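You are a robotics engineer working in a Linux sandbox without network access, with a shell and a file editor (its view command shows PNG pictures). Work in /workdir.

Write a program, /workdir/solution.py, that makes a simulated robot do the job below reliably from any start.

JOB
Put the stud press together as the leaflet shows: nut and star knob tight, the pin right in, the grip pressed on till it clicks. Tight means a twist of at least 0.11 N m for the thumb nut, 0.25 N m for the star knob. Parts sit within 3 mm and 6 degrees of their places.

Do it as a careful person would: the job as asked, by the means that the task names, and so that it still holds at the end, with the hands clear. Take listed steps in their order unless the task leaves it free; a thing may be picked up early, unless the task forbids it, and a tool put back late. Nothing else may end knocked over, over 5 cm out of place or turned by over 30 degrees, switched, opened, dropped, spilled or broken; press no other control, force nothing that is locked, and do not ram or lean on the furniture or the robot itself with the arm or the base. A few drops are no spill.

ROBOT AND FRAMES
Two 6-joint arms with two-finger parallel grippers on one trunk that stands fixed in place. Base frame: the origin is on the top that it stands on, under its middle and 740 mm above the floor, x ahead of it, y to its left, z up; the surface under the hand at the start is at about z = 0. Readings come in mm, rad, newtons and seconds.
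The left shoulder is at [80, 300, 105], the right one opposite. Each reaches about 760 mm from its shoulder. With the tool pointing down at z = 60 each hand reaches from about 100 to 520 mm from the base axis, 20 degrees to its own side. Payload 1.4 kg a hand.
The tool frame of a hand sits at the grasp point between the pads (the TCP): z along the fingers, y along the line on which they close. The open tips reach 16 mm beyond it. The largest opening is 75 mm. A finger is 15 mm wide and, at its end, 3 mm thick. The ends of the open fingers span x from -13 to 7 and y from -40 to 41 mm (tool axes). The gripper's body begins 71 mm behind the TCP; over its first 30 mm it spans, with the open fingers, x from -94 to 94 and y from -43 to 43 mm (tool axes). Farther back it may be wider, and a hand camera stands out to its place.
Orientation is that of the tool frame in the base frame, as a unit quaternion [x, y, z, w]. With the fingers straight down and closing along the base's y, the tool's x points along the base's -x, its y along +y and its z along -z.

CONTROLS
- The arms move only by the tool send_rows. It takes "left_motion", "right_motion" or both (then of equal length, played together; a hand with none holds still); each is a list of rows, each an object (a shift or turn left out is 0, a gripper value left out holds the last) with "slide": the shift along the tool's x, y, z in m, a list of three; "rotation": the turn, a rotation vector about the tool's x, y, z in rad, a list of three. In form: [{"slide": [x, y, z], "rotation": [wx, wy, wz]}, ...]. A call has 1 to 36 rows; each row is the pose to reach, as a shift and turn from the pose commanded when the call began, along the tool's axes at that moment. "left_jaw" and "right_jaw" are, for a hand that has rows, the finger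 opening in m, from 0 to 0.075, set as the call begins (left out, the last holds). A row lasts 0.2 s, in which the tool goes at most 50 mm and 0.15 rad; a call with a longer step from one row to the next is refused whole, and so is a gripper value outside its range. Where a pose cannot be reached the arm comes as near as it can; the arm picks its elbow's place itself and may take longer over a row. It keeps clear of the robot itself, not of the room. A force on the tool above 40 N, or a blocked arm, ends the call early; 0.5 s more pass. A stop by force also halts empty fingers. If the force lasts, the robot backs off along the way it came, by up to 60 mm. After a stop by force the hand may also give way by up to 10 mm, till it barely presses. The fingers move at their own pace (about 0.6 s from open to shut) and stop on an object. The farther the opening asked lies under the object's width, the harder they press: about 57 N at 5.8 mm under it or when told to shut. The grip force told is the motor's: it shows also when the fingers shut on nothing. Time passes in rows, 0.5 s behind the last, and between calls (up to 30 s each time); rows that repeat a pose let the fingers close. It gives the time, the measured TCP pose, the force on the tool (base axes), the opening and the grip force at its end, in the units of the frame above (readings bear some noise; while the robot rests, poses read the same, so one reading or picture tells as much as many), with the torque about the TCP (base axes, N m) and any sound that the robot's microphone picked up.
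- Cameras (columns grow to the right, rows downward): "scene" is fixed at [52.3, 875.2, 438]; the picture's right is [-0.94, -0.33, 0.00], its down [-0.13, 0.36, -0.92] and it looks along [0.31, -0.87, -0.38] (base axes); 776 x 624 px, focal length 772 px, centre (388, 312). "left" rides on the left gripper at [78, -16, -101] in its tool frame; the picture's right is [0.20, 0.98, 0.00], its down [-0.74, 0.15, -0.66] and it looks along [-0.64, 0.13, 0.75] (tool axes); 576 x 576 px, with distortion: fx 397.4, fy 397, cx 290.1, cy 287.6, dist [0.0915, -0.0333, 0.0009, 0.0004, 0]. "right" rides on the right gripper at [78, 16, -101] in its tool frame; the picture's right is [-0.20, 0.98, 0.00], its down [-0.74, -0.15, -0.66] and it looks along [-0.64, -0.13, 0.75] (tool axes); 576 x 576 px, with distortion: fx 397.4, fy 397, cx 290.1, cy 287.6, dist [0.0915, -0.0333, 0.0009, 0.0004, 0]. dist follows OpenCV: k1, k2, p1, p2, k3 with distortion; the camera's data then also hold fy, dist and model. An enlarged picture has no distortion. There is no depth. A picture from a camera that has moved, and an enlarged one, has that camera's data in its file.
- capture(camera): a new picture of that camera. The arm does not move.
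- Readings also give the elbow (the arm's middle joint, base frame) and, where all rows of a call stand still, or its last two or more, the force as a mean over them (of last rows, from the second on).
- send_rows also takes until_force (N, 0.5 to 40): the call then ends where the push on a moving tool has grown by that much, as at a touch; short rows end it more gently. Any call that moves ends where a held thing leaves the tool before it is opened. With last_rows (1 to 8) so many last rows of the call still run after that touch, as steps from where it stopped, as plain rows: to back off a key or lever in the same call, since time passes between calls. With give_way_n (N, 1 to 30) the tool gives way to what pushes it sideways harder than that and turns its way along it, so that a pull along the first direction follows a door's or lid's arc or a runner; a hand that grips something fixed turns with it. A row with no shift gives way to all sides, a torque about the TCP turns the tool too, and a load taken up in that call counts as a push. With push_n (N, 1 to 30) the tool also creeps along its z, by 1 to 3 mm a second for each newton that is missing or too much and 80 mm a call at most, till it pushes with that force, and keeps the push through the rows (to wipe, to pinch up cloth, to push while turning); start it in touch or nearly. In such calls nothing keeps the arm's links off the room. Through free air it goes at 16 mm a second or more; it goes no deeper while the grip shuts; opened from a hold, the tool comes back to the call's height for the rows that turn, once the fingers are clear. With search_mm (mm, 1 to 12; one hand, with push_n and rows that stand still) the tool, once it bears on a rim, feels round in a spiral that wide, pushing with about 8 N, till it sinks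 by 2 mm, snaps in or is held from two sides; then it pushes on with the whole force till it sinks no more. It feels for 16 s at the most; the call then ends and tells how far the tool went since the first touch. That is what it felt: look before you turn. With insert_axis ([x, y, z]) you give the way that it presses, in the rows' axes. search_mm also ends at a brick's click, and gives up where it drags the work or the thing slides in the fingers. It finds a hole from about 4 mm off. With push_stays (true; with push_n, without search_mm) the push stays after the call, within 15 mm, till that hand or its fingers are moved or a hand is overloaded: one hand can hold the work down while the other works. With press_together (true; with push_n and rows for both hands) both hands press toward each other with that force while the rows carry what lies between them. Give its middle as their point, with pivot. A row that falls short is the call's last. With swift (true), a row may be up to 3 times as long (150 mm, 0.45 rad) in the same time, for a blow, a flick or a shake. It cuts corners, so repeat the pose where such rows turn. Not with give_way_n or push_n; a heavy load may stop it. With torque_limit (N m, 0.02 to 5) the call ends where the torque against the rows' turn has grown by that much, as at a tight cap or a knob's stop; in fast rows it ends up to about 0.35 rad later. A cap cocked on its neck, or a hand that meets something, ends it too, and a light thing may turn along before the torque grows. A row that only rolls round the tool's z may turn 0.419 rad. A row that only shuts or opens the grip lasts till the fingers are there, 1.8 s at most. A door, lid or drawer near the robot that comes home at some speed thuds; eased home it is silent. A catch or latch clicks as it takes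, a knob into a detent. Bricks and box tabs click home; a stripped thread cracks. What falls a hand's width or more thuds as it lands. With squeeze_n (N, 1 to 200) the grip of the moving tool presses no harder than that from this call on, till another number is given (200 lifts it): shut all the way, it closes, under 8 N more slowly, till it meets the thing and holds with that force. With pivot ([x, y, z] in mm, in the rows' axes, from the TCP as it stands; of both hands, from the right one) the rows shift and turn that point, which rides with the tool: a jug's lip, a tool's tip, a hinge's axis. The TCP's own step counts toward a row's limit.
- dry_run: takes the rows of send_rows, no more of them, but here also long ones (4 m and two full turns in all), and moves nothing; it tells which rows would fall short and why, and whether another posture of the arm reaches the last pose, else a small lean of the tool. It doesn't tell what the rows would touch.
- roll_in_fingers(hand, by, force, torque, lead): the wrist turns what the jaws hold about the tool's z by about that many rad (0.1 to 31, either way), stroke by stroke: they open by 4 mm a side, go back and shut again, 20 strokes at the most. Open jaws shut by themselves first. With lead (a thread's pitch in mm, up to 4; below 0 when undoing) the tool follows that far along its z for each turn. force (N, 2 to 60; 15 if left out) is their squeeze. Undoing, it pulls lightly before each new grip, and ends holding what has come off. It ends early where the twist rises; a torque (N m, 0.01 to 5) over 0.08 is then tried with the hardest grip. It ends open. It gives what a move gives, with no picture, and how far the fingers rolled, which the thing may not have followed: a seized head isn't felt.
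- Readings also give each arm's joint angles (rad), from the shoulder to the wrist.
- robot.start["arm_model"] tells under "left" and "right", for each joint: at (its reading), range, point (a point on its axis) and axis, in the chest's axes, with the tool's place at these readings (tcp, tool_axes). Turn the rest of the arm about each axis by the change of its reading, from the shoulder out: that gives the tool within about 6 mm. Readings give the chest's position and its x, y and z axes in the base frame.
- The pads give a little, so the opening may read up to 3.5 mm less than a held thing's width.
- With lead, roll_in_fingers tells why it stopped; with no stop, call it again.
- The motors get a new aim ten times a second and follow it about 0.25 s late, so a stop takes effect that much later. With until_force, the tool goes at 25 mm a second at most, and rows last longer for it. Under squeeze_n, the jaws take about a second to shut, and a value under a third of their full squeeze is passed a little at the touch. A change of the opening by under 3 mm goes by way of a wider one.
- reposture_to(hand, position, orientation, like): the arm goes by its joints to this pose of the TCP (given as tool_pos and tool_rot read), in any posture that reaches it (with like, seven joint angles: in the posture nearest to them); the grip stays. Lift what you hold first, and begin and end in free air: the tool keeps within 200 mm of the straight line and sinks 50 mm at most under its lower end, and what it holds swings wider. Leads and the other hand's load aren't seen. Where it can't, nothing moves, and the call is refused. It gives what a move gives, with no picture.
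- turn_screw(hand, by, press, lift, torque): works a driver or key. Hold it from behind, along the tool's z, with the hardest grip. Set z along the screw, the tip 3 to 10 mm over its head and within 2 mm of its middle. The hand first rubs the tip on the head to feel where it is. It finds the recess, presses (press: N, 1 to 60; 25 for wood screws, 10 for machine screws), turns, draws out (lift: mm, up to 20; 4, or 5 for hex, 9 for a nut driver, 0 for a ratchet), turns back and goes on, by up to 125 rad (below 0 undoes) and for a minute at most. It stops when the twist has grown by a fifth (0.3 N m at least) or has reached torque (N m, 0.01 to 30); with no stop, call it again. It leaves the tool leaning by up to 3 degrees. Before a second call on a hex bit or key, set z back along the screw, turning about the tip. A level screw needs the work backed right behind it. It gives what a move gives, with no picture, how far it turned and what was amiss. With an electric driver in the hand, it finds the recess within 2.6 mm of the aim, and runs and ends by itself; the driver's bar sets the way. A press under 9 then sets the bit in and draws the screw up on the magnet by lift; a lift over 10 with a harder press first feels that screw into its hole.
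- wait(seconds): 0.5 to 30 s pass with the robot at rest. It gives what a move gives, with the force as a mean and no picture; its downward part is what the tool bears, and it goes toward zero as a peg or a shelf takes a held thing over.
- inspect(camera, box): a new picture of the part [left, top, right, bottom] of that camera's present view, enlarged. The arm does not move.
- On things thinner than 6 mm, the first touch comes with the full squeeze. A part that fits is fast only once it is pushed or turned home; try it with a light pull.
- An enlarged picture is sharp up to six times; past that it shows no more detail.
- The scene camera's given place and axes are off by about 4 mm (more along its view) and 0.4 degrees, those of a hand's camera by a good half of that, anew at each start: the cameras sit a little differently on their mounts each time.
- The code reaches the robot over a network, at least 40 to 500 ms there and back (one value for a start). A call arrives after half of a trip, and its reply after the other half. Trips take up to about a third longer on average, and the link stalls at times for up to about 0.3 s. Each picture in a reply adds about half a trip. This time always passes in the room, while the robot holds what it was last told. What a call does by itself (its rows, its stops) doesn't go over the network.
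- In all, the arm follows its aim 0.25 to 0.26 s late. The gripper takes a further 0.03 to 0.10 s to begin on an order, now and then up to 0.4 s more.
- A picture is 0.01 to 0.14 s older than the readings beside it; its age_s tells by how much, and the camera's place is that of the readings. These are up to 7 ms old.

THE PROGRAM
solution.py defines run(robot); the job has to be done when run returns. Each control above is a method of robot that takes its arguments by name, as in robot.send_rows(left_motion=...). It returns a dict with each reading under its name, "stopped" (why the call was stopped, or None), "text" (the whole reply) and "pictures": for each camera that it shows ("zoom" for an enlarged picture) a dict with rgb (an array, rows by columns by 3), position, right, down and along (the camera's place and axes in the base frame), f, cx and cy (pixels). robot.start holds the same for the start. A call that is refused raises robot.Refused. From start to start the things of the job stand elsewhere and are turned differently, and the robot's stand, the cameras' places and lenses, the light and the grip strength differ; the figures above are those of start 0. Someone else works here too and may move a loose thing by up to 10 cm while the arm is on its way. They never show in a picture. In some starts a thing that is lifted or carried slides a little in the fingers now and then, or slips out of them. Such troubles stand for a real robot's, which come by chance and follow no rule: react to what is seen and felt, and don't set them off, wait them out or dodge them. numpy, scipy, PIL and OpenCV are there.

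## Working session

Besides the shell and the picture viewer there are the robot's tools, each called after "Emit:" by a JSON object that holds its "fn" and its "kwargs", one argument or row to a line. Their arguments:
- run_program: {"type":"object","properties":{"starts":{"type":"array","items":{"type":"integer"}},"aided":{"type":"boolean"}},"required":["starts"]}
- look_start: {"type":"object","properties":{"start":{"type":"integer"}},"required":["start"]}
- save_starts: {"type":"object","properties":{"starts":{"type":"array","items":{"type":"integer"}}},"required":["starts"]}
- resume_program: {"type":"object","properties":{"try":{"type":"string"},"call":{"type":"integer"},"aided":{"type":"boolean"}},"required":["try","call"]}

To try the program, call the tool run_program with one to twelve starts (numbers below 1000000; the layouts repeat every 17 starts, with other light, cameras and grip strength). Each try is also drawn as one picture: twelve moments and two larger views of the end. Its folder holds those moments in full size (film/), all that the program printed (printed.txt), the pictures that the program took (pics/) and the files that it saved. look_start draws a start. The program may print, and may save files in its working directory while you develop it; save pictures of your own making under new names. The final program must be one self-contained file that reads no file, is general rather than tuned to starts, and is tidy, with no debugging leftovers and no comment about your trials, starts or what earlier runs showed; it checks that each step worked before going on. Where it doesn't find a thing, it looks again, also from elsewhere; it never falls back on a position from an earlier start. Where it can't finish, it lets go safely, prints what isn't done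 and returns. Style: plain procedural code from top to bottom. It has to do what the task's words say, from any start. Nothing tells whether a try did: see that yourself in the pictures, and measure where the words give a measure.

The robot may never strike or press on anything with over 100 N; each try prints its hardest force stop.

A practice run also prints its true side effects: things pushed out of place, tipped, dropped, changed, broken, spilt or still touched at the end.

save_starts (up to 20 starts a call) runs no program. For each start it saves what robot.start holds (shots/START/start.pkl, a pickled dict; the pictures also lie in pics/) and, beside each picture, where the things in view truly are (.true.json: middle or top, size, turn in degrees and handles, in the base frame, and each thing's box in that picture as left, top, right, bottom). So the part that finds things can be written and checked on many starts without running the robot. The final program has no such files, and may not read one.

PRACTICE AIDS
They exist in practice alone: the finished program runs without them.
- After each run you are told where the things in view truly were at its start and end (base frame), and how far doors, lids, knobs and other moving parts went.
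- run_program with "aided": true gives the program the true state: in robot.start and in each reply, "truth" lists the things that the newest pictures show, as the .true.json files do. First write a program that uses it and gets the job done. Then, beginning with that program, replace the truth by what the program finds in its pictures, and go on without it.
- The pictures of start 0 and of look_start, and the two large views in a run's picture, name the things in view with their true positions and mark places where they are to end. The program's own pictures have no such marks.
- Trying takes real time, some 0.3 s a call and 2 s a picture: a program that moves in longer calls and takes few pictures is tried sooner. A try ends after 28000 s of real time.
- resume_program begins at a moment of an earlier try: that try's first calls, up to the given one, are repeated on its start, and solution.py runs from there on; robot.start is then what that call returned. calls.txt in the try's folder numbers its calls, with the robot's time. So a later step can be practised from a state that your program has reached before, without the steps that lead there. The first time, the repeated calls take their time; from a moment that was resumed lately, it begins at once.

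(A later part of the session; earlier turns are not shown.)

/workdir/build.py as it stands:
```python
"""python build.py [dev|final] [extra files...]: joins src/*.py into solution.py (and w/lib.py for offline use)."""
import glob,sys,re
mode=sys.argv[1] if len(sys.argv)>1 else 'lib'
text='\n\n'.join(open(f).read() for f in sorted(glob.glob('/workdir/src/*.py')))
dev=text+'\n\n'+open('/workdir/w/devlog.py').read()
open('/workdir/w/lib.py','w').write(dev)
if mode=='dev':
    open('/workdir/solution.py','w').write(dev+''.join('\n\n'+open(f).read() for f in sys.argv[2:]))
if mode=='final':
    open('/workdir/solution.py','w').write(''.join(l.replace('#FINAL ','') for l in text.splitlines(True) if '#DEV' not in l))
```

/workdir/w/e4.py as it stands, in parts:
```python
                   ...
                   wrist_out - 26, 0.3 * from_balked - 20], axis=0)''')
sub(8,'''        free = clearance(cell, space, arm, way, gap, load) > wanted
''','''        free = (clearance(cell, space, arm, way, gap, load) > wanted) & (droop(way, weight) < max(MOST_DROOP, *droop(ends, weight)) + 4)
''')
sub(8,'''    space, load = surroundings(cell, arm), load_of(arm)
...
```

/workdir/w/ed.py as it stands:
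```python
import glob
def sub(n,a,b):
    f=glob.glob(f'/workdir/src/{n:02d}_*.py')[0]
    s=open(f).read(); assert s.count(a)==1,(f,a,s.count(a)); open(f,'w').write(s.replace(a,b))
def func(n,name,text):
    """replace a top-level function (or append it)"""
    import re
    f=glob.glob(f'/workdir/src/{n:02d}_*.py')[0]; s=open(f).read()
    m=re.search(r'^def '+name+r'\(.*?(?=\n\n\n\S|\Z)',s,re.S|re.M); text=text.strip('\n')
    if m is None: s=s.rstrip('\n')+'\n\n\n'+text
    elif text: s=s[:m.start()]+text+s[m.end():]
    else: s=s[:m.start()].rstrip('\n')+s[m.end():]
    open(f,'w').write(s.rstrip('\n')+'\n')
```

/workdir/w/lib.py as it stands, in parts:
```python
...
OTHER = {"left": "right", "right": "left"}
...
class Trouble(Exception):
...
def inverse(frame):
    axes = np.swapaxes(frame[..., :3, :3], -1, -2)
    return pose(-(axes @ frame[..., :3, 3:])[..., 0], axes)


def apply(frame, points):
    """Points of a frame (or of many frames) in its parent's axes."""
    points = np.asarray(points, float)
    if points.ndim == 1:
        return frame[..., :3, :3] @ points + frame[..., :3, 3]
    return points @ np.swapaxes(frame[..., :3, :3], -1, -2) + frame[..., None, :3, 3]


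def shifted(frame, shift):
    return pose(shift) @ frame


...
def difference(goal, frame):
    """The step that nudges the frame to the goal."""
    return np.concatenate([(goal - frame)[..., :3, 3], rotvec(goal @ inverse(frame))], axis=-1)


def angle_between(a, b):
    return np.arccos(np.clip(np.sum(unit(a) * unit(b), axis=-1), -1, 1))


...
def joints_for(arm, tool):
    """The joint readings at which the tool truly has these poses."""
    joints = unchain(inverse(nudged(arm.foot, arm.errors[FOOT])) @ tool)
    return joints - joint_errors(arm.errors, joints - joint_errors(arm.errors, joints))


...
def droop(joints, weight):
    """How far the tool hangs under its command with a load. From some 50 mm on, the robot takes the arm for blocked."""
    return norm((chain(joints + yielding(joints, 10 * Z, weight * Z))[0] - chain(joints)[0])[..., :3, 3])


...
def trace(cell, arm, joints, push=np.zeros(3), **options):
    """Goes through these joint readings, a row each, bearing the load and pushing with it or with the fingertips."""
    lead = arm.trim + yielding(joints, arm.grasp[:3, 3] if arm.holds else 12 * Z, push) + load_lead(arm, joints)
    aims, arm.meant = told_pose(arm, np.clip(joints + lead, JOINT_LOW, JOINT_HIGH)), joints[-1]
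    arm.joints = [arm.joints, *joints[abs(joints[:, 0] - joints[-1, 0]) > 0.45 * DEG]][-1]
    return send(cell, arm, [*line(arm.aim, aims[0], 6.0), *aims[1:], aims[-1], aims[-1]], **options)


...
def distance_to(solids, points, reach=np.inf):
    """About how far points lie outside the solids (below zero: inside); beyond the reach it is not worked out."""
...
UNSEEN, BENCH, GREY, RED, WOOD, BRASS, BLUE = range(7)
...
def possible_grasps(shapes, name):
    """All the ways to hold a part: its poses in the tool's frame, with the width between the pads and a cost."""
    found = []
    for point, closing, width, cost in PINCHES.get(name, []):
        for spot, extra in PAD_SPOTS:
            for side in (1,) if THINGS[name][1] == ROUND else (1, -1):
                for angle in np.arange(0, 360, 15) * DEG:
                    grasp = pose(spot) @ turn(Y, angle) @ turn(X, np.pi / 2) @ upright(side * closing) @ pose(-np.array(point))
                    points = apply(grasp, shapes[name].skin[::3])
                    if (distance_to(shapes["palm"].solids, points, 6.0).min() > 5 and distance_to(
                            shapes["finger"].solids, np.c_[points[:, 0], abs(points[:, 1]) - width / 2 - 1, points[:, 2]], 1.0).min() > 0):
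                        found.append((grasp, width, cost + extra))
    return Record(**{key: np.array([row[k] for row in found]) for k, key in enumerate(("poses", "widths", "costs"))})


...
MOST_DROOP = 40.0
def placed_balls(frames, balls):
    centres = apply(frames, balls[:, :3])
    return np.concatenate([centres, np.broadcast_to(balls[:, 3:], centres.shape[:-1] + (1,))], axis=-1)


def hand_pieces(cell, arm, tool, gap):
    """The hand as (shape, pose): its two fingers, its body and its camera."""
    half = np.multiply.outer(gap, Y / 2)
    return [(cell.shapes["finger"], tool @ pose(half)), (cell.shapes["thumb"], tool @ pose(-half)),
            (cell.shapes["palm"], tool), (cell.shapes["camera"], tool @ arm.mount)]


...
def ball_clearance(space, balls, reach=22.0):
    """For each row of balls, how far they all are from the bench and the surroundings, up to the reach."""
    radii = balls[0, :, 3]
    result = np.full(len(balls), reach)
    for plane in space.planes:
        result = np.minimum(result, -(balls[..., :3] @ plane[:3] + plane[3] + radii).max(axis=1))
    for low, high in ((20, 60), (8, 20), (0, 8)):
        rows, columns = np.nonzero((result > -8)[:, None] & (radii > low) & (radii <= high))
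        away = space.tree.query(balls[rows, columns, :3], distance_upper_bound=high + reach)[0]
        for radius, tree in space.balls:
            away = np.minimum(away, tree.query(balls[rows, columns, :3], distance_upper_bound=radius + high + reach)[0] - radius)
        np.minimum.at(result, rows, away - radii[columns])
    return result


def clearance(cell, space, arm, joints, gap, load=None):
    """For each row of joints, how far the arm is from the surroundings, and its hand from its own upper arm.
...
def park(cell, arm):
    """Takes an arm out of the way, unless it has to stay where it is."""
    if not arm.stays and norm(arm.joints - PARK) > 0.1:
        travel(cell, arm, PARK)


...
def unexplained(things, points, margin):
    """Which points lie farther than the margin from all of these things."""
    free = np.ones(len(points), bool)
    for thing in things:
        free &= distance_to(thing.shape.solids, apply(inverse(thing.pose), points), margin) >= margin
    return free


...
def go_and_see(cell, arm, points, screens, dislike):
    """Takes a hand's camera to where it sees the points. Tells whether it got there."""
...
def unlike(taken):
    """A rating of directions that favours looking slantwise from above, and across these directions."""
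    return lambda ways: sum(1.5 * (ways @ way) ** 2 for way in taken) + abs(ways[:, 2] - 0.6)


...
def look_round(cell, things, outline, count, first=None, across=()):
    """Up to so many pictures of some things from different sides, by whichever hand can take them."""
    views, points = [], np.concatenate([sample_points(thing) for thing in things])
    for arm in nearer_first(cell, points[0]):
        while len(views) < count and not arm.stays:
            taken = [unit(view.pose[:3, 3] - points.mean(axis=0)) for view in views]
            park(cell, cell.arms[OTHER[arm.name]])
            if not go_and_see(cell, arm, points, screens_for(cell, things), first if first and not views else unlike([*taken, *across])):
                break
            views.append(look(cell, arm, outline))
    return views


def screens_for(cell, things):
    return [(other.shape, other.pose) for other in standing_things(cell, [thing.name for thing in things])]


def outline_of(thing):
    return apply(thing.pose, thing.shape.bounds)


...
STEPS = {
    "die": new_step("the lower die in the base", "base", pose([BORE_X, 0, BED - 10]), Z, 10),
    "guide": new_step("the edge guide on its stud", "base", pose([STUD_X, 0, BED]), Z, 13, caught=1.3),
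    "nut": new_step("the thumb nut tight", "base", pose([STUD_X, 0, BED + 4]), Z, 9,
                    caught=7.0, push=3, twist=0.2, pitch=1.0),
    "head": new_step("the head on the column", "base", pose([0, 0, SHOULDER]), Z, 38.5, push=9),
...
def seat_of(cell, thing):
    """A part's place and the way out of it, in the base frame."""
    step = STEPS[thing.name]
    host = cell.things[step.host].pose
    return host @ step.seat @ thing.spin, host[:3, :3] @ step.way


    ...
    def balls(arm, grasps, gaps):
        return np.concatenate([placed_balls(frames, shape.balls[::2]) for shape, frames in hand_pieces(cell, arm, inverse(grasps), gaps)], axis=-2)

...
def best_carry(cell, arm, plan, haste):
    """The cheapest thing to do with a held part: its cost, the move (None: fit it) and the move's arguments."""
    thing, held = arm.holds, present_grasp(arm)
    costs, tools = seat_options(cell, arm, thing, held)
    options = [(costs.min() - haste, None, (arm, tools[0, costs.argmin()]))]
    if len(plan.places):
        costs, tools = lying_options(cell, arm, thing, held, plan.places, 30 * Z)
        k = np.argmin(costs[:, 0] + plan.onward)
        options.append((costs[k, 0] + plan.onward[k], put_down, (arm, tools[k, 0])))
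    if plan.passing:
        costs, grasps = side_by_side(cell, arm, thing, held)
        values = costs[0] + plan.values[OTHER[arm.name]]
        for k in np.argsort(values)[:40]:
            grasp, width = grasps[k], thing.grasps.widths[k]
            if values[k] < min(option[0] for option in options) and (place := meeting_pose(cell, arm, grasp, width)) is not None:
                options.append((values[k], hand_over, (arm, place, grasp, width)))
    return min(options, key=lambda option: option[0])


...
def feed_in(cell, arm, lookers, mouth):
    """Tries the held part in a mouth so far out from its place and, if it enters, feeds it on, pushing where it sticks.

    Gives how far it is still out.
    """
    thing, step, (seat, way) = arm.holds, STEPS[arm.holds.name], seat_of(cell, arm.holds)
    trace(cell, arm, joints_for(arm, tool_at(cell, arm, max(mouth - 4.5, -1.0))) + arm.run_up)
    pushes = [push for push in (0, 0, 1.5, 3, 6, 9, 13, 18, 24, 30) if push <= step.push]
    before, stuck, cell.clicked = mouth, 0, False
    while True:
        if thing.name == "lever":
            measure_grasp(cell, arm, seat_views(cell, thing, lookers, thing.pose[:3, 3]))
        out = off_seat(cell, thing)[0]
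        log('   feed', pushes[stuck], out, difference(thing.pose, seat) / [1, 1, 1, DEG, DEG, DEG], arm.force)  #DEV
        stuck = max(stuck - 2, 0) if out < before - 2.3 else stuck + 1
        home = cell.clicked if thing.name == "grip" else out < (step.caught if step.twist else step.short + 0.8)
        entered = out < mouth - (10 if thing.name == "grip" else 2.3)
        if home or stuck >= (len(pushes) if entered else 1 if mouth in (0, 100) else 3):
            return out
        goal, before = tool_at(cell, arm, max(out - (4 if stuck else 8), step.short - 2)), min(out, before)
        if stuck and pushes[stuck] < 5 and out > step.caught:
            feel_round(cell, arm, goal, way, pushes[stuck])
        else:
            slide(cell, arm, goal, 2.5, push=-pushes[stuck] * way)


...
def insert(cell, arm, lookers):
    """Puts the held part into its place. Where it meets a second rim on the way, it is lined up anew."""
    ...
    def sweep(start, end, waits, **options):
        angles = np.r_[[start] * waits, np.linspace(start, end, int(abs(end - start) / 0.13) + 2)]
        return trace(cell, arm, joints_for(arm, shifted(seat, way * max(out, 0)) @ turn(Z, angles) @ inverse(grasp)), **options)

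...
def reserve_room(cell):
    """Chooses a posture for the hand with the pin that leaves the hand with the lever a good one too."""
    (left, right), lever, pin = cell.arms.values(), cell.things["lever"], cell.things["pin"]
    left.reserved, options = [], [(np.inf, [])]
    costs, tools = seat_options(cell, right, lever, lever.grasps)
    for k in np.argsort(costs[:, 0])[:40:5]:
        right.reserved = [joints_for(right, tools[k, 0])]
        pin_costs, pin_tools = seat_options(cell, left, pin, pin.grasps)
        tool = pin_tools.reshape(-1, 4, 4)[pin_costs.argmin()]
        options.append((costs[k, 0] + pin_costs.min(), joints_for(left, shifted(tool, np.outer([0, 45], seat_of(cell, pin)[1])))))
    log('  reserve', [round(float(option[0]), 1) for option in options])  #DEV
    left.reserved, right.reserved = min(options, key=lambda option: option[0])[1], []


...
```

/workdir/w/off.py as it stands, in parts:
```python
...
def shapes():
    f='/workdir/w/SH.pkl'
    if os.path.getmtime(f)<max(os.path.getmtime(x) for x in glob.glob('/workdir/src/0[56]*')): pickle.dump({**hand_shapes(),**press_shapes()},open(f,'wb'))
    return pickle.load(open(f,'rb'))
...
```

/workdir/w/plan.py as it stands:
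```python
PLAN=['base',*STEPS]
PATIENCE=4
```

```bash
cd /workdir && grep -v '#DEV' src/02_arm.py; grep -v '#DEV' src/09_finding.py; awk 'length>128 && !/#DEV/ {print FILENAME": "$0}' src/*.py
```

```text
# ---------------------------------------------------------------- the arms' geometry

SHOULDER_OUT, SHOULDER_UP, UPPER_ARM, FOREARM, WRIST_LINK = 20.0, 105.0, 264.0, 252.3, 74.1
WRIST_TO_TCP = np.array([44.05, 0.0, 166.2])
JOINT_LOW = np.array([-2.4, -1.536, 0.12, -1.295, -1.45, -2.059])
JOINT_HIGH = np.array([2.4, 2.059, 2.814, 1.776, 1.45, 2.059])
PARK = np.array([0, -0.7, 1.66, 1.54, 0, 0])
PLAY = np.array([0.11, 0.06, 0.1, 0.11, 0.09, 0.0]) * DEG
STIFFNESS = np.array([75, 75, 75, 9.7, 10, 9.7])

# An arm's errors: shift and turn of its foot, joint offsets, shift and turn of its camera, sag per N m.
FOOT, OFFSETS, MOUNT, SAG = slice(0, 6), slice(6, 12), slice(12, 18), slice(18, 22)
ERROR_USUAL = np.r_[0, 0, 0, 0, -1.0, np.zeros(13), 0.05, 0.07, 0.23, 0.87] * DEG
ERROR_SPREAD = np.r_[10, 10, 3, np.array([0.3, 0.5, 0.5, 0.3, 1, 1, 3, 3, 3]) * DEG,
                     3.0, 1.5, 3.5, np.array([0.2, 0.2, 0.2, 0.015, 0.02, 0.05, 0.1]) * DEG]


def chain(joints):
    """Tool pose and the points shoulder, elbow, wrist, wrist centre, in the frame of the arm's foot."""
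    joints = np.asarray(joints, float)
    pitch = np.cumsum(joints[..., 1:4], axis=-1)
    links = np.array([UPPER_ARM, FOREARM, WRIST_LINK])
    zero = np.zeros(joints.shape[:-1] + (1,))
    out = SHOULDER_OUT + np.concatenate([zero, np.cumsum(links * np.sin(pitch), axis=-1)], axis=-1)
    up = SHOULDER_UP + np.concatenate([zero, np.cumsum(links * np.cos(pitch), axis=-1)], axis=-1)
    points = np.stack([out * np.cos(joints[..., :1]), out * np.sin(joints[..., :1]), up], axis=-1)
    axes = (rot(joints[..., :1] * Z) @ rot(pitch[..., 2:] * Y)
            @ rot(joints[..., 4:5] * X) @ rot(joints[..., 5:] * Z))
    return pose(points[..., 3, :] + axes @ WRIST_TO_TCP, axes), points


def wrapped(angle):
    return (angle + np.pi) % (2 * np.pi) - np.pi


def unchain(tool):
    """Joint angles for tool poses in the frame of the arm's foot; out of reach, the elbow comes out straight."""
    axes = tool[..., :3, :3]
    centre = tool[..., :3, 3] - axes @ WRIST_TO_TCP
    turret = np.arctan2(centre[..., 1], centre[..., 0])
    local = rot(-turret[..., None] * Z) @ axes
    pitch = np.arctan2(local[..., 0, 2], local[..., 2, 2])
    sway = -np.arcsin(np.clip(local[..., 1, 2], -1, 1))
    roll = np.arctan2(local[..., 1, 0], local[..., 1, 1])
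    out = np.hypot(centre[..., 0], centre[..., 1]) - SHOULDER_OUT - WRIST_LINK * np.sin(pitch)
    up = centre[..., 2] - SHOULDER_UP - WRIST_LINK * np.cos(pitch)
    elbow = np.arccos(np.clip((out ** 2 + up ** 2 - UPPER_ARM ** 2 - FOREARM ** 2) / (2 * UPPER_ARM * FOREARM), -1, 1))
    shoulder = np.arctan2(out, up) - np.arctan2(FOREARM * np.sin(elbow), UPPER_ARM + FOREARM * np.cos(elbow))
    return np.stack([turret, shoulder, elbow, wrapped(pitch - shoulder - elbow), sway, roll], axis=-1)


def joint_errors(errors, joints):
    """How far the joints truly stand from their readings: their offsets, and play and sag under the arm's weight."""
    upright = np.array(joints, float)
    upright[..., 0] = 0
    tool, points = chain(upright)
    hand = apply(tool, [-44.0, 0.0, -100.0])
    shoulder, elbow, wrist, centre = np.moveaxis(points[..., 0], -1, 0)
    at_wrist = 0.8 * (centre - wrist) + 0.7 * (hand[..., 0] - wrist)
    at_elbow = at_wrist + 2.0 * (wrist - elbow)
    at_shoulder = at_elbow + 3.2 * (elbow - shoulder)
    sideways = -0.7 * hand[..., 1] * np.cos(upright[..., 1:4].sum(axis=-1))
    result = np.zeros_like(upright) + errors[OFFSETS]
    load = 9.8e-3 * np.stack([at_shoulder, at_elbow, at_wrist, sideways], axis=-1)
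    result[..., 1:5] += errors[SAG] * load + PLAY[1:5] * np.tanh(load / [0.6, 0.3, 0.05, 0.05])
    return result


def true_chain(arm, joints, errors=None):
    """Where the tool and the arm's joints truly are at these joint readings."""
    errors = arm.errors if errors is None else errors
    foot = nudged(arm.foot, errors[FOOT])
    tool, points = chain(joints + joint_errors(errors, joints))
    return foot @ tool, apply(foot, points)


def joints_for(arm, tool):
    """The joint readings at which the tool truly has these poses."""
    joints = unchain(inverse(nudged(arm.foot, arm.errors[FOOT])) @ tool)
    return joints - joint_errors(arm.errors, joints - joint_errors(arm.errors, joints))


def joint_room(joints):
    """How far the joint nearest to one of its ends is from it."""
    return np.minimum(joints - JOINT_LOW, JOINT_HIGH - joints).min(axis=-1)


def yielding(joints, point, force):
    """How far the soft joints trail their command while the hand exerts a force at a point of the tool's frame."""
    places = apply(chain(joints[..., None, :] + 1e-3 * np.eye(7, 6, -1))[0], point)
    return (places[..., 1:, :] - places[..., :1, :]) @ force / STIFFNESS


def droop(joints, weight):
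    """How far the tool hangs under its command with a load. From some 50 mm on, the robot takes the arm for blocked."""
    return norm((chain(joints + yielding(joints, 10 * Z, weight * Z))[0] - chain(joints)[0])[..., :3, 3])


def camera_pose(arm, joints, errors=None):
    errors = arm.errors if errors is None else errors
    return true_chain(arm, joints, errors)[0] @ nudged(arm.mount, errors[MOUNT])


def told_tool(reply, hand):
    return pose(reply[hand + "_tool_pos"], Rotation.from_quat(reply[hand + "_tool_rot"]).as_matrix())


def told_camera(picture):
    axes = np.array([picture["right"], picture["down"], picture["along"]]).T
    return pose(picture["position"], Rotation.from_matrix(axes).as_matrix())


def new_arm(start, hand):
    """An arm: aim is the pose that it was last told, meant the joint readings that this was to bring about."""
    foot = pose(np.r_[start["arm_model"][hand]["point"][0][:2], 0])
    joints = unchain(inverse(foot) @ told_tool(start, hand))
    mount = inverse(told_tool(start, hand)) @ told_camera(start["pictures"][hand])
    return Record(name=hand, foot=foot, mount=mount, errors=ERROR_USUAL.copy(), joints=joints, motors=joints,
                  aim=told_tool(start, hand), meant=joints, trim=np.zeros(6), bias=np.zeros(6), run_up=None,
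                  tool=None, force=np.zeros(3), torque=np.zeros(3), gap=75.0,
                  holds=None, grasp=None, width=0.0, stays=False, booked=[], reserved=[], came=[PARK],
                  balked=np.zeros((0, 6)))


def note_joints(arm, joints):
    arm.joints, arm.tool = joints, true_chain(arm, joints)[0]
    if arm.holds:
        arm.holds.pose = arm.tool @ arm.grasp


def take_readings(cell, reply):
    """Notes what a reply tells of both arms. The turret trails its motor by its play."""
    for arm in cell.arms.values():
        arm.motors = unchain(inverse(arm.foot) @ told_tool(reply, arm.name))
        turret, *rest = arm.motors + arm.bias
        note_joints(arm, np.r_[np.clip(arm.joints[0], turret - PLAY[0], turret + PLAY[0]), rest])
        arm.force = np.array(reply.get(arm.name + "_mean force", reply[arm.name + "_ft_force"]))
        arm.torque = np.array(reply[arm.name + "_torque"])
        arm.gap = reply[arm.name + "_finger_gap"]
    return reply
# ---------------------------------------------------------------- finding things

GRID, SURE = 3.0, 0.65
WORKSPACE = np.array([[-60, -520, 0], [620, 560, 165]])


def colour_map(cell, view):
    """Which of the known colours each pixel has; what the hands hide is unseen."""
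    if view.colours is not None:
        return view.colours
    tint = tints(view.rgb, 1.0)
    red, blue = np.moveaxis(tint[..., :2] - cell.bench[view.camera], -1, 0)
    hue, strength = np.arctan2(blue, red) / DEG, np.hypot(red, blue)
    dark = tint[..., 2] < np.median(np.r_[tint[strength < 0.06, 2], 4.7]) - 0.75
    colours = np.select([(strength < 0.09) & dark, strength < 0.09, abs(hue) > 150, hue > 92, hue > 28,
                         (hue > 0) | (red > 0.62) & (hue > -25), hue > -47], [UNSEEN, BENCH, UNSEEN, BLUE, GREY, RED, WOOD], BRASS)
    size = len(colours) // 8
    rays = sight_lines(view, np.indices((size, size)).T * 8 + 3.5)
    free = unblocked(view, apply(view.pose, 500 * rays), view.screens, -1).reshape(size, size).astype(np.uint8)
    view.colours = colours.astype(np.uint8) * np.kron(cv2.erode(free, np.ones((3, 3))), np.ones((8, 8), np.uint8))
    return view.colours


def count_colours(views, maps, points):
    """For each point, how many views show each colour in its direction."""
    counts = np.zeros((len(points), 7), np.uint8)
    for view, colours in zip(views, maps):
        local = (points - view.pose[:3, 3]) @ view.pose[:3, :3]
        ahead = np.flatnonzero(np.maximum(abs(local[:, 0]), abs(local[:, 1])) < 0.72 * local[:, 2])
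        column, row = np.clip(np.rint(project(view, points[ahead])).astype(int), -1, len(colours)).T + 1
        counts[ahead, np.pad(colours, 1)[row, column]] += 1
    return counts


def colour_volume(cell, views, region):
    """For each cell of a region, the share of the views that show each colour there."""
    maps = [colour_map(cell, view) for view in views]
    plain = [cv2.erode((colours == BENCH).astype(np.uint8), np.ones((11, 11))) for colours in maps]
    size = np.ceil((region[1] - region[0]) / (3 * GRID)).astype(int)
    coarse = region[0] + (np.indices(size).reshape(3, -1).T + 0.5) * 3 * GRID
    doubtful = (count_colours(views, plain, coarse)[:, BENCH] < 4) & count_colours(views, maps, coarse)[:, GREY:].any(axis=1)
    fine = np.flatnonzero(np.kron(doubtful.reshape(size), np.ones((3, 3, 3), bool)))
    shares = np.zeros((7, *3 * size), np.float16)
    shares[BENCH] = 1
    for batch in np.array_split(fine, 30):
        cells = np.unravel_index(batch, 3 * size)
        counts = count_colours(views, maps, region[0] + (np.transpose(cells) + 0.5) * GRID)
        shares[:, *cells] = counts.T / (counts[:, BENCH:].sum(axis=1) + 1.0)
    return Record(corner=region[0], shares=shares)


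def values_at(volume, field, points):
    cells = np.clip((points - volume.corner) / GRID, 0, np.array(field.shape) - 1).astype(int)
    return field[cells[..., 0], cells[..., 1], cells[..., 2]]


def unexplained(things, points, margin):
    """Which points lie farther than the margin from all of these things."""
    free = np.ones(len(points), bool)
    for thing in things:
        free &= distance_to(thing.shape.solids, apply(inverse(thing.pose), points), margin) >= margin
    return free


def taken_up(volume, marked, things, margin):
    """Which of the volume's marked cells lie within the margin of one of these things."""
    taken = np.zeros_like(marked)
    for thing in things:
        corners = apply(thing.pose, thing.shape.bounds) - volume.corner
        low, high = np.maximum([corners.min(axis=0) - margin, corners.max(axis=0) + margin + GRID], 0).astype(int) // int(GRID)
        cells = np.argwhere(marked[*map(slice, low, high)]) + low
        taken[*cells.T] |= ~unexplained([thing], volume.corner + (cells + 0.5) * GRID, margin)
    return taken


def colour_field(cell, volume, thing):
    """High where the volume holds something of the thing's colour that is neither bulky nor another known thing."""
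    shares = volume.shares
    doubt = {RED: 5.0, WOOD: 4.0, GREY: 1.5}.get(thing.colour, 1.0)
    field = np.maximum(shares[thing.colour].astype(np.float32) - doubt * shares[BENCH], -0.2)
    if thing.colour == GREY:
        bulky = (shares[BENCH, :, :, 0] < 0.1) & (ndimage.uniform_filter(shares[RED, :, :, 0].astype(float), 15) < 0.55)
        bulky = ndimage.binary_opening(ndimage.binary_closing(bulky, iterations=2), np.ones((19, 19)))
        field[ndimage.binary_dilation(bulky, iterations=4)] *= 0.3
    field[taken_up(volume, field > 0, standing_things(cell, [thing.name]), 2.0)] = 0
    return field


def likely_poses(volume, field, thing, rests, count):
    """The poses in which the thing best fills its colour's field and leaves it empty all round, with their scores."""
    shape = thing.shape

    def score(places, points=250):
        core, halo = [apply(places, cloud[:points]) for cloud in (shape.core, shape.halo)]
        around = np.maximum(values_at(volume, field, halo), 0) * (halo[..., 2] > 0)
        return values_at(volume, field, core).mean(axis=1) - 0.9 * around.mean(axis=1)

    step, trials = 2 if shape.radius > 35 else 1, []
    for rest in rests:
        low, high = np.percentile(apply(rest, shape.core)[:, 2] - volume.corner[2], [10, 95]) // GRID
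        layer = field[:, :, int(low):int(high) + 1].max(axis=2, initial=0) > 0.25
        layer = ndimage.maximum_filter(ndimage.minimum_filter(layer, 2), 4)
        spots = volume.corner[:2] + (step * np.argwhere(layer[::step, ::step]) + 0.5) * GRID
        span = 2 * np.pi / (len(thing.turns) if abs(rest[2, 2]) > 0.99 else 1)
        for yaw in np.arange(0, span - 0.01, min(0.35, 9 / shape.radius)):
            places = pose(np.c_[spots, np.zeros(len(spots))]) @ (turn(Z, yaw) @ rest)
            trials.append(places[np.argsort(-score(places, 30))[:max(12, int(100 / span))]])
    trials, found = np.concatenate(trials), []
    trials = trials[np.argsort(-score(trials))]
    while len(trials) and len(found) < count:
        best = trials[0]
        axis = Z if len(thing.turns) > 1 else X
        apart = norm(apply(trials, shape.middle) - apply(best, shape.middle))
        alike = apart < 6 + 0.15 * shape.radius
        alike &= (angle_between(trials[:, :3, :3] @ axis, best[:3, :3] @ axis) < 0.5) & (trials[:, 2, :3] @ best[2, :3] > 0.95)
        crowded = sum(norm(apply(place, shape.middle) - apply(best, shape.middle)) < shape.radius
                      for _, place in found if abs(place[2, 2] - best[2, 2]) < 0.4) > 2
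        trials = trials[~alike & ~(crowded & (apart < shape.radius) & (abs(trials[:, 2, 2] - best[2, 2]) < 0.4))]
        for scatter in (3.0, 2.0, 1.0):
            steps = RANDOM.normal(size=(80, 6)) * scatter * np.array([1, 1, 0, 0, 0, 1.3 / shape.radius])
            places = np.r_[[best], nudged(best @ pose(shape.middle), steps) @ pose(-shape.middle)]
            best = places[score(places).argmax()]
        found.append((score(best[None])[0], best))
    return found


def sights_of(cell, thing, views):
    """Each view with what may hide the thing in it."""
    others = [(other.shape, other.pose) for other in cell.things.values() if other is not thing and other.pose is not None]
    return [(view, view.screens + others) for view in views]


def fit_resting(thing, place, sights, reaches):
    """Fits a thing as lying level and, if that leaves doubt, as lying anyhow. Gives the match and the pose."""
    level = fit_shape(thing.shape, place, sights, loose(4, 8, 0.3, 0.03), reaches)
    match = edge_match(thing.shape, level, sights)[0]
    if len(thing.rests) > 1 and 0.2 < match < 0.6:
        tilted = fit_shape(thing.shape, level, sights, loose(4, 8), reaches)
        return max((match, level), (edge_match(thing.shape, tilted, sights)[0] - 0.04, tilted), key=lambda pair: pair[0])
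    return match, level


def colour_match(cell, thing, place, sights):
    """How much more the pictures show the thing's colour on it than round it."""
    on, around = [0.0], [0.0]
    surface, halo = apply(place, thing.shape.skin[::len(thing.shape.skin) // 150]), apply(place, thing.shape.halo[:200])
    for view, screens in sights:
        behind = halo + 60 * unit(halo - view.pose[:3, 3])
        for found, points in ((on, surface), (around, behind)):
            points = points[unblocked(view, points, [(thing.shape, place), *screens])]
            colours = colour_map(cell, view)[*np.rint(project(view, points)).astype(int).T[::-1]]
            found += list(colours[colours != UNSEEN] == thing.colour)
    return np.mean(on) - np.mean(around)


def judge(cell, thing, place, views, reach):
    """Fits a thing near a guessed pose in the views that show it best. Gives how sure the find is, and the pose.

    It is less sure where the thing has been looked for in vain.
    """
    points = apply(place, thing.shape.skin[::len(thing.shape.skin) // 30])
    worth = [(unblocked(view, points, screens).mean() * view.focal[0] / norm(view.pose[:3, 3] - points[0]), k)
             for k, (view, screens) in enumerate(sights_of(cell, thing, views))]
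    sights = sights_of(cell, thing, [views[k] for _, k in sorted(worth)[-6:]])
    match, place = fit_resting(thing, place, sights, (reach, reach / 2, 1.5))
    misses = sum(norm(apply(place, thing.shape.middle) - apply(wrong, thing.shape.middle)) < thing.shape.radius
                 and abs(place[2, 2] - wrong[2, 2]) < 0.3 for wrong in thing.not_at)
    return match + 0.4 * min(colour_match(cell, thing, place, sights), 0.6) - 0.08 * misses, place


def holder_seats(cell, thing):
    """The poses that a part has in the block or on the rest or, once it has been handled, on the press."""
    block, rest, seats = cell.things["block"].pose, cell.things["rest"].pose, []
    if thing.name in ("die", "ram", "pin") and block is not None:
        seats = [block @ pose([x, 0, thing.lift]) for x in ([0] if thing.name == "ram" else [-45, 45])]
    if thing.name == "lever" and rest is not None:
        seats = [rest @ pose([-65, -27.5, 15.7]) @ turn(X, np.pi / 2)]
    if thing.name == "grip" and rest is not None:
        seats = [rest @ pose([-40 * way, 32, 22.3]) @ turn(Y, way * np.pi / 2) for way in (1, -1)]
    if thing.handled and cell.things[STEPS[thing.name].host].fitted:
        seats += press_seats(cell, thing)
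    return seats


def press_seats(cell, thing):
    """The poses that a part has in its place and on its way into it."""
    seat, way = seat_of(cell, thing)
    return [place for out in np.arange(0, min(STEPS[thing.name].depth, 36) + 1, 4.0)
            for place in spun(thing, shifted(seat, way * out))]


def best_find(cell, thing, views, volume):
    """How sure the best find of a thing is, and its pose.

    It is looked for in its holder, which counts for more, then upright, then lying anyhow and, if it may have
    fallen there, on top of other things.
    """
    reach = 8.0 if thing.shape.radius > 60 else 4.0
    parts = [other for other in standing_things(cell, [thing.name]) if other.name in STEPS]
    seated = [judge(cell, thing, seat, views, reach) for seat in holder_seats(cell, thing)
              if unexplained(parts, apply(seat, thing.shape.core), 0.1).mean() > 0.8]
    finds = [(0.0, None)] + [(sure + 0.25, place) for sure, place in seated]
    stages = [(thing.rests[:1], [0]), (thing.rests, {0, thing.lift}), (thing.rests, [12, BED, 36, SHOULDER + HEAD_HEIGHT])]
    for rests, lifts in stages[1:] if thing.handled else stages[:1 + (thing.name in STEPS)]:
        if max(sure for sure, _ in finds) < SURE:
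            rests = [shifted(rest, Z * lift) for rest in rests for lift in lifts]
            guesses = likely_poses(volume, colour_field(cell, volume, thing), thing, rests, 24 if len(rests) > 1 else 14)
            for filling, place in sorted(guesses, key=lambda guess: -guess[0]):
                if filling > max(0.08, (0.5 if max(sure for sure, _ in finds) < 0.74 else 0.95) * guesses[0][0]):
                    finds.append(judge(cell, thing, place, views, reach))
                    if finds[-1][0] > 0.45:
                        finds += [judge(cell, thing, guess, views, reach) for guess in slid(thing, finds[-1][1])[1:]]
    return max(finds, key=lambda find: find[0])


def hunt(cell, views, wanted):
    """Looks in the views for the things whose places are not known: the holders, the wanted part and sure finds first."""
    volume = colour_volume(cell, views, WORKSPACE)
    order = sorted(cell.things.values(), key=lambda thing: (thing.name in STEPS, thing is not wanted))
    for least in (SURE, 0.5):
        for thing in [thing for thing in order if thing.pose is None]:
            sure, place = best_find(cell, thing, views, volume)
            if sure > (0.35 if thing is wanted else least if thing.name in STEPS else 0.5):
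                thing.pose = place
    return volume


def note_clutter(cell, views, volume):
    """Notes the walls round the bench and, as points, whatever stands on it and is not one of the known things.

    What is bulky is a leaflet on its stand, which leans away from the robot.
    """
    ground = np.stack(np.meshgrid(np.arange(-60, 800, 6), np.arange(-720, 720, 6), [1], indexing="ij"), axis=-1)[:, :, 0]
    bench = count_colours(views, [view.colours for view in views], ground.reshape(-1, 3))[:, BENCH].reshape(ground.shape[:2])
    patches = ndimage.label(ndimage.binary_opening(bench > 1, np.ones((5, 5))))[0]
    free = ground[patches == 1 + np.bincount(patches.ravel())[1:].argmax()]
    cell.walls = np.array([(*way, -np.max(free @ way)) for way in (X, Y, -Y)])

    unknown = unexplained(standing_things(cell), ground.reshape(-1, 3), 10.0).reshape(bench.shape)
    bulky = ndimage.binary_opening((bench == 0) & unknown & (ground[..., 0] > 300), np.ones((19, 19)))
    stands = np.dstack([bulky & np.roll(bulky, int(0.45 * level), axis=0) for level in range(47)])
    stands = np.r_[np.zeros((1, 3)), np.argwhere(stands & ~ndimage.binary_erosion(stands)) * 6.0 + ground[0, 0]]

    solid = ndimage.binary_opening(volume.shares[BENCH] < 0.08, np.ones((3, 3, 1)))
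    solid &= ~taken_up(volume, solid, standing_things(cell), 22.0)
    solid = np.logical_and.accumulate(ndimage.binary_opening(solid, np.ones((5, 5, 1))), axis=2)
    solid[:int((150 - volume.corner[0]) / GRID), :, 8:] = False
    points = volume.corner + (np.argwhere(solid & ~ndimage.binary_erosion(solid, border_value=1))[::2] + 0.5) * GRID
    points = np.r_[stands, points[(points[:, 2] < 30) | (cKDTree(stands[:, :2]).query(points[:, :2])[0] > 20)]]
    cell.clutter = points[(points @ cell.walls[:, :3].T + cell.walls[:, 3] < 0).all(axis=1)]
src/06_parts.py:                             shapes["finger"].solids, np.c_[points[:, 0], abs(points[:, 1]) - width / 2 - 1, points[:, 2]], 1.0).min() > 0):
src/07_fitting.py:     offsets = offsets[2:-2] + stride * np.where(peak, 0.5 * (before - after) / np.minimum(before + after - 2 * middle, -1e-6), 0)
src/08_travel.py:             away = np.minimum(away, tree.query(balls[rows, columns, :3], distance_upper_bound=radius + high + reach)[0] - radius)
src/08_travel.py:         free = (clearance(cell, space, arm, way, gap, load) > wanted) & (droop(way, weight) < max(MOST_DROOP, *droop(ends, weight)) + 4)
src/09_finding.py:                          (hue > 0) | (red > 0.62) & (hue > -25), hue > -47], [UNSEEN, BENCH, UNSEEN, BLUE, GREY, RED, WOOD], BRASS)
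src/10_looking.py:             if not go_and_see(cell, arm, points, screens_for(cell, things), first if first and not views else unlike([*taken, *across])):
src/11_planning.py:     costs, left = np.full(len(flat), np.inf), np.flatnonzero(apply(flat, box((-94, 8), (-43, 43), [-70]))[..., 2].min(axis=1) > 8)
src/11_planning.py:     costs += np.interp(angle_between((tools @ arm.mount)[..., :3, 3] - apply(seat, thing.shape.middle), way), [0.2, 0.45], [3, 0])
src/11_planning.py:         return np.concatenate([placed_balls(frames, shape.balls[::2]) for shape, frames in hand_pieces(cell, arm, inverse(grasps), gaps)], axis=-2)
src/11_planning.py:         giving, taking = joints_for(giver, place @ inverse(giver.grasp) @ stages), joints_for(taker, place @ inverse(grasp) @ stages)
src/12_handling.py:     shoves = shoves[[unexplained(others, np.linspace(core, core + shove, 8).reshape(-1, 3), 0.1).mean() > 0.97 for shove in shoves]]
src/12_handling.py:             if values[k] < min(option[0] for option in options) and (place := meeting_pose(cell, arm, grasp, width)) is not None:
src/12_handling.py:             if count is None or cost < (np.inf if len(plan.places) > 24 else 16 if len(plan.places) else 11 if plan.passing else 7):
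src/13_assembling.py:         shape, sights = cell.shapes["base with its die"], [(view, [screen for screen in sights[0][1] if screen[0] is not die.shape])]
src/13_assembling.py:     posted = go_and_see(cell, watcher, points, screens_for(cell, [thing]), lambda ways: 2 * (ways @ own) ** 2 + 2 * abs(ways @ way - 0.3))
src/13_assembling.py:         stopped = sweep(high if stroke else 0.0, low, 0, push=-way * 3 * (out > step.caught - 2.5), torque_limit=1.2 * step.twist)
src/13_assembling.py:     views = look_round(cell, [thing], outline_of(thing), 3, lambda ways: 4 * abs(ways @ thing.pose[:3, 1]) + abs(ways[:, 2] - 0.8))
src/13_assembling.py:         options.append((costs[k, 0] + pin_costs.min(), joints_for(left, shifted(tool, np.outer([0, 45], seat_of(cell, pin)[1])))))
```

```bash
cd /workdir && cat > /tmp/e.py <<'EOF'
import sys; sys.path.insert(0,'/workdir/w')
from ed import *
sub(6,'''                    if (distance_to(shapes["palm"].solids, points, 6.0).min() > 5 and distance_to(
                            shapes["finger"].solids, np.c_[points[:, 0], abs(points[:, 1]) - width / 2 - 1, points[:, 2]], 1.0).min() > 0):
''','''                    from_pad = np.c_[points[:, 0], abs(points[:, 1]) - width / 2 - 1, points[:, 2]]
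                    if (distance_to(shapes["palm"].solids, points, 6.0).min() > 5
                            and distance_to(shapes["finger"].solids, from_pad, 1.0).min() > 0):
''')
sub(7,'''    offsets = offsets[2:-2] + stride * np.where(peak, 0.5 * (before - after) / np.minimum(before + after - 2 * middle, -1e-6), 0)
''','''    bend = np.minimum(before + after - 2 * middle, -1e-6)
    offsets = offsets[2:-2] + stride * np.where(peak, 0.5 * (before - after) / bend, 0)
''')
sub(8,'''        away = space.tree.query(balls[rows, columns, :3], distance_upper_bound=high + reach)[0]
''','''        centres = balls[rows, columns, :3]
        away = space.tree.query(centres, distance_upper_bound=high + reach)[0]
''')
sub(8,'tree.query(balls[rows, columns, :3], distance_upper_bound=radius','tree.query(centres, distance_upper_bound=radius')
sub(8,'''        free = (clearance(cell, space, arm, way, gap, load) > wanted) & (droop(way, weight) < max(MOST_DROOP, *droop(ends, weight)) + 4)
''','''        free = clearance(cell, space, arm, way, gap, load) > wanted
        free &= droop(way, weight) < max(MOST_DROOP, *droop(ends, weight)) + 4
''')
sub(9,'''hue > -47], [UNSEEN''','''hue > -47],
                        [UNSEEN''')
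sub(9,'''            found += list(colours[colours != UNSEEN] == thing.colour)''','''            found.extend(colours[colours != UNSEEN] == thing.colour)''')
sub(10,'''            park(cell, cell.arms[OTHER[arm.name]])
            if not go_and_see(cell, arm, points, screens_for(cell, things), first if first and not views else unlike([*taken, *across])):
''','''            dislike = first if first and not views else unlike([*taken, *across])
            park(cell, cell.arms[OTHER[arm.name]])
            if not go_and_see(cell, arm, points, screens_for(cell, things), dislike):
''')
sub(11,'''    costs, left = np.full(len(flat), np.inf), np.flatnonzero(''','''    costs = np.full(len(flat), np.inf)
    left = np.flatnonzero(''')
sub(11,'''    costs += np.interp(angle_between((tools @ arm.mount)[..., :3, 3] - apply(seat, thing.shape.middle), way), [0.2, 0.45], [3, 0])
''','''    to_camera = (tools @ arm.mount)[..., :3, 3] - apply(seat, thing.shape.middle)
    costs += np.interp(angle_between(to_camera, way), [0.2, 0.45], [3, 0])
''')
sub(11,'''        return np.concatenate([placed_balls(frames, shape.balls[::2]) for shape, frames in hand_pieces(cell, arm, inverse(grasps), gaps)], axis=-2)
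''','''        pieces = hand_pieces(cell, arm, inverse(grasps), gaps)
        return np.concatenate([placed_balls(frames, shape.balls[::2]) for shape, frames in pieces], axis=-2)
''')
sub(11,'''        giving, taking = joints_for(giver, place @ inverse(giver.grasp) @ stages), joints_for(taker, place @ inverse(grasp) @ stages)
''','''        giving = joints_for(giver, place @ inverse(giver.grasp) @ stages)
        taking = joints_for(taker, place @ inverse(grasp) @ stages)
''')
sub(12,'''    shoves = shoves[[unexplained(others, np.linspace(core, core + shove, 8).reshape(-1, 3), 0.1).mean() > 0.97 for shove in shoves]]
''','''    shoves = shoves[[unexplained(others, np.linspace(core, core + shove, 8).reshape(-1, 3), 0.1).mean() > 0.97
                     for shove in shoves]]
''')
sub(12,'''            grasp, width = grasps[k], thing.grasps.widths[k]
            if values[k] < min(option[0] for option in options) and (place''','''            grasp, width, least = grasps[k], thing.grasps.widths[k], min(option[0] for option in options)
            if values[k] < least and (place''')
sub(12,'''            if count is None or cost < (np.inf if len(plan.places) > 24 else 16 if len(plan.places) else 11 if plan.passing else 7):
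''','''            bearable = np.inf if len(plan.places) > 24 else 16 if len(plan.places) else 11 if plan.passing else 7
            if count is None or cost < bearable:
''')
sub(13,'''        shape, sights = cell.shapes["base with its die"], [(view, [screen for screen in sights[0][1] if screen[0] is not die.shape])]
''','''        shape = cell.shapes["base with its die"]
        sights = [(view, [screen for screen in screens if screen[0] is not die.shape]) for _, screens in sights]
''')
sub(13,'''screens_for(cell, [thing]), lambda ways: 2''','''screens_for(cell, [thing]),
                        lambda ways: 2''')
sub(13,'''        stopped = sweep(high if stroke else 0.0, low, 0, push=-way * 3 * (out > step.caught - 2.5), torque_limit=1.2 * step.twist)
''','''        push = step.push if out > step.caught - 2.5 else 0.0
        stopped = sweep(high if stroke else 0.0, low, 0, push=-way * push, torque_limit=1.2 * step.twist)
''')
sub(13,'''outline_of(thing), 3, lambda ways''','''outline_of(thing), 3,
                       lambda ways''')
sub(13,'''        tool = pin_tools.reshape(-1, 4, 4)[pin_costs.argmin()]
        options.append((costs[k, 0] + pin_costs.min(), joints_for(left, shifted(tool, np.outer([0, 45], seat_of(cell, pin)[1])))))
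''','''        ends = shifted(pin_tools.reshape(-1, 4, 4)[pin_costs.argmin()], np.outer([0, 45], seat_of(cell, pin)[1]))
        options.append((costs[k, 0] + pin_costs.min(), joints_for(left, ends)))
''')
sub(13,'''    thing, step, (seat, way) = arm.holds, STEPS[arm.holds.name], seat_of(cell, arm.holds)
    trace(cell, arm, joints_for(arm, tool_at''','''    thing, step, way = arm.holds, STEPS[arm.holds.name], seat_of(cell, arm.holds)[1]
    trace(cell, arm, joints_for(arm, tool_at''')
sub(13,'''pushes[stuck], out, difference(thing.pose, seat)''','''pushes[stuck], out, difference(thing.pose, seat_of(cell, thing)[0])''')
EOF
python3 /tmp/e.py && python3 build.py dev w/plan.py && (cd w && timeout 500 python3 mock.py 4 2>&1 | tail -3)
```

```text
The press is put together.
LAYOUT 4 unfitted [] calls 487 pics 194 t 1608 cpu 134
```

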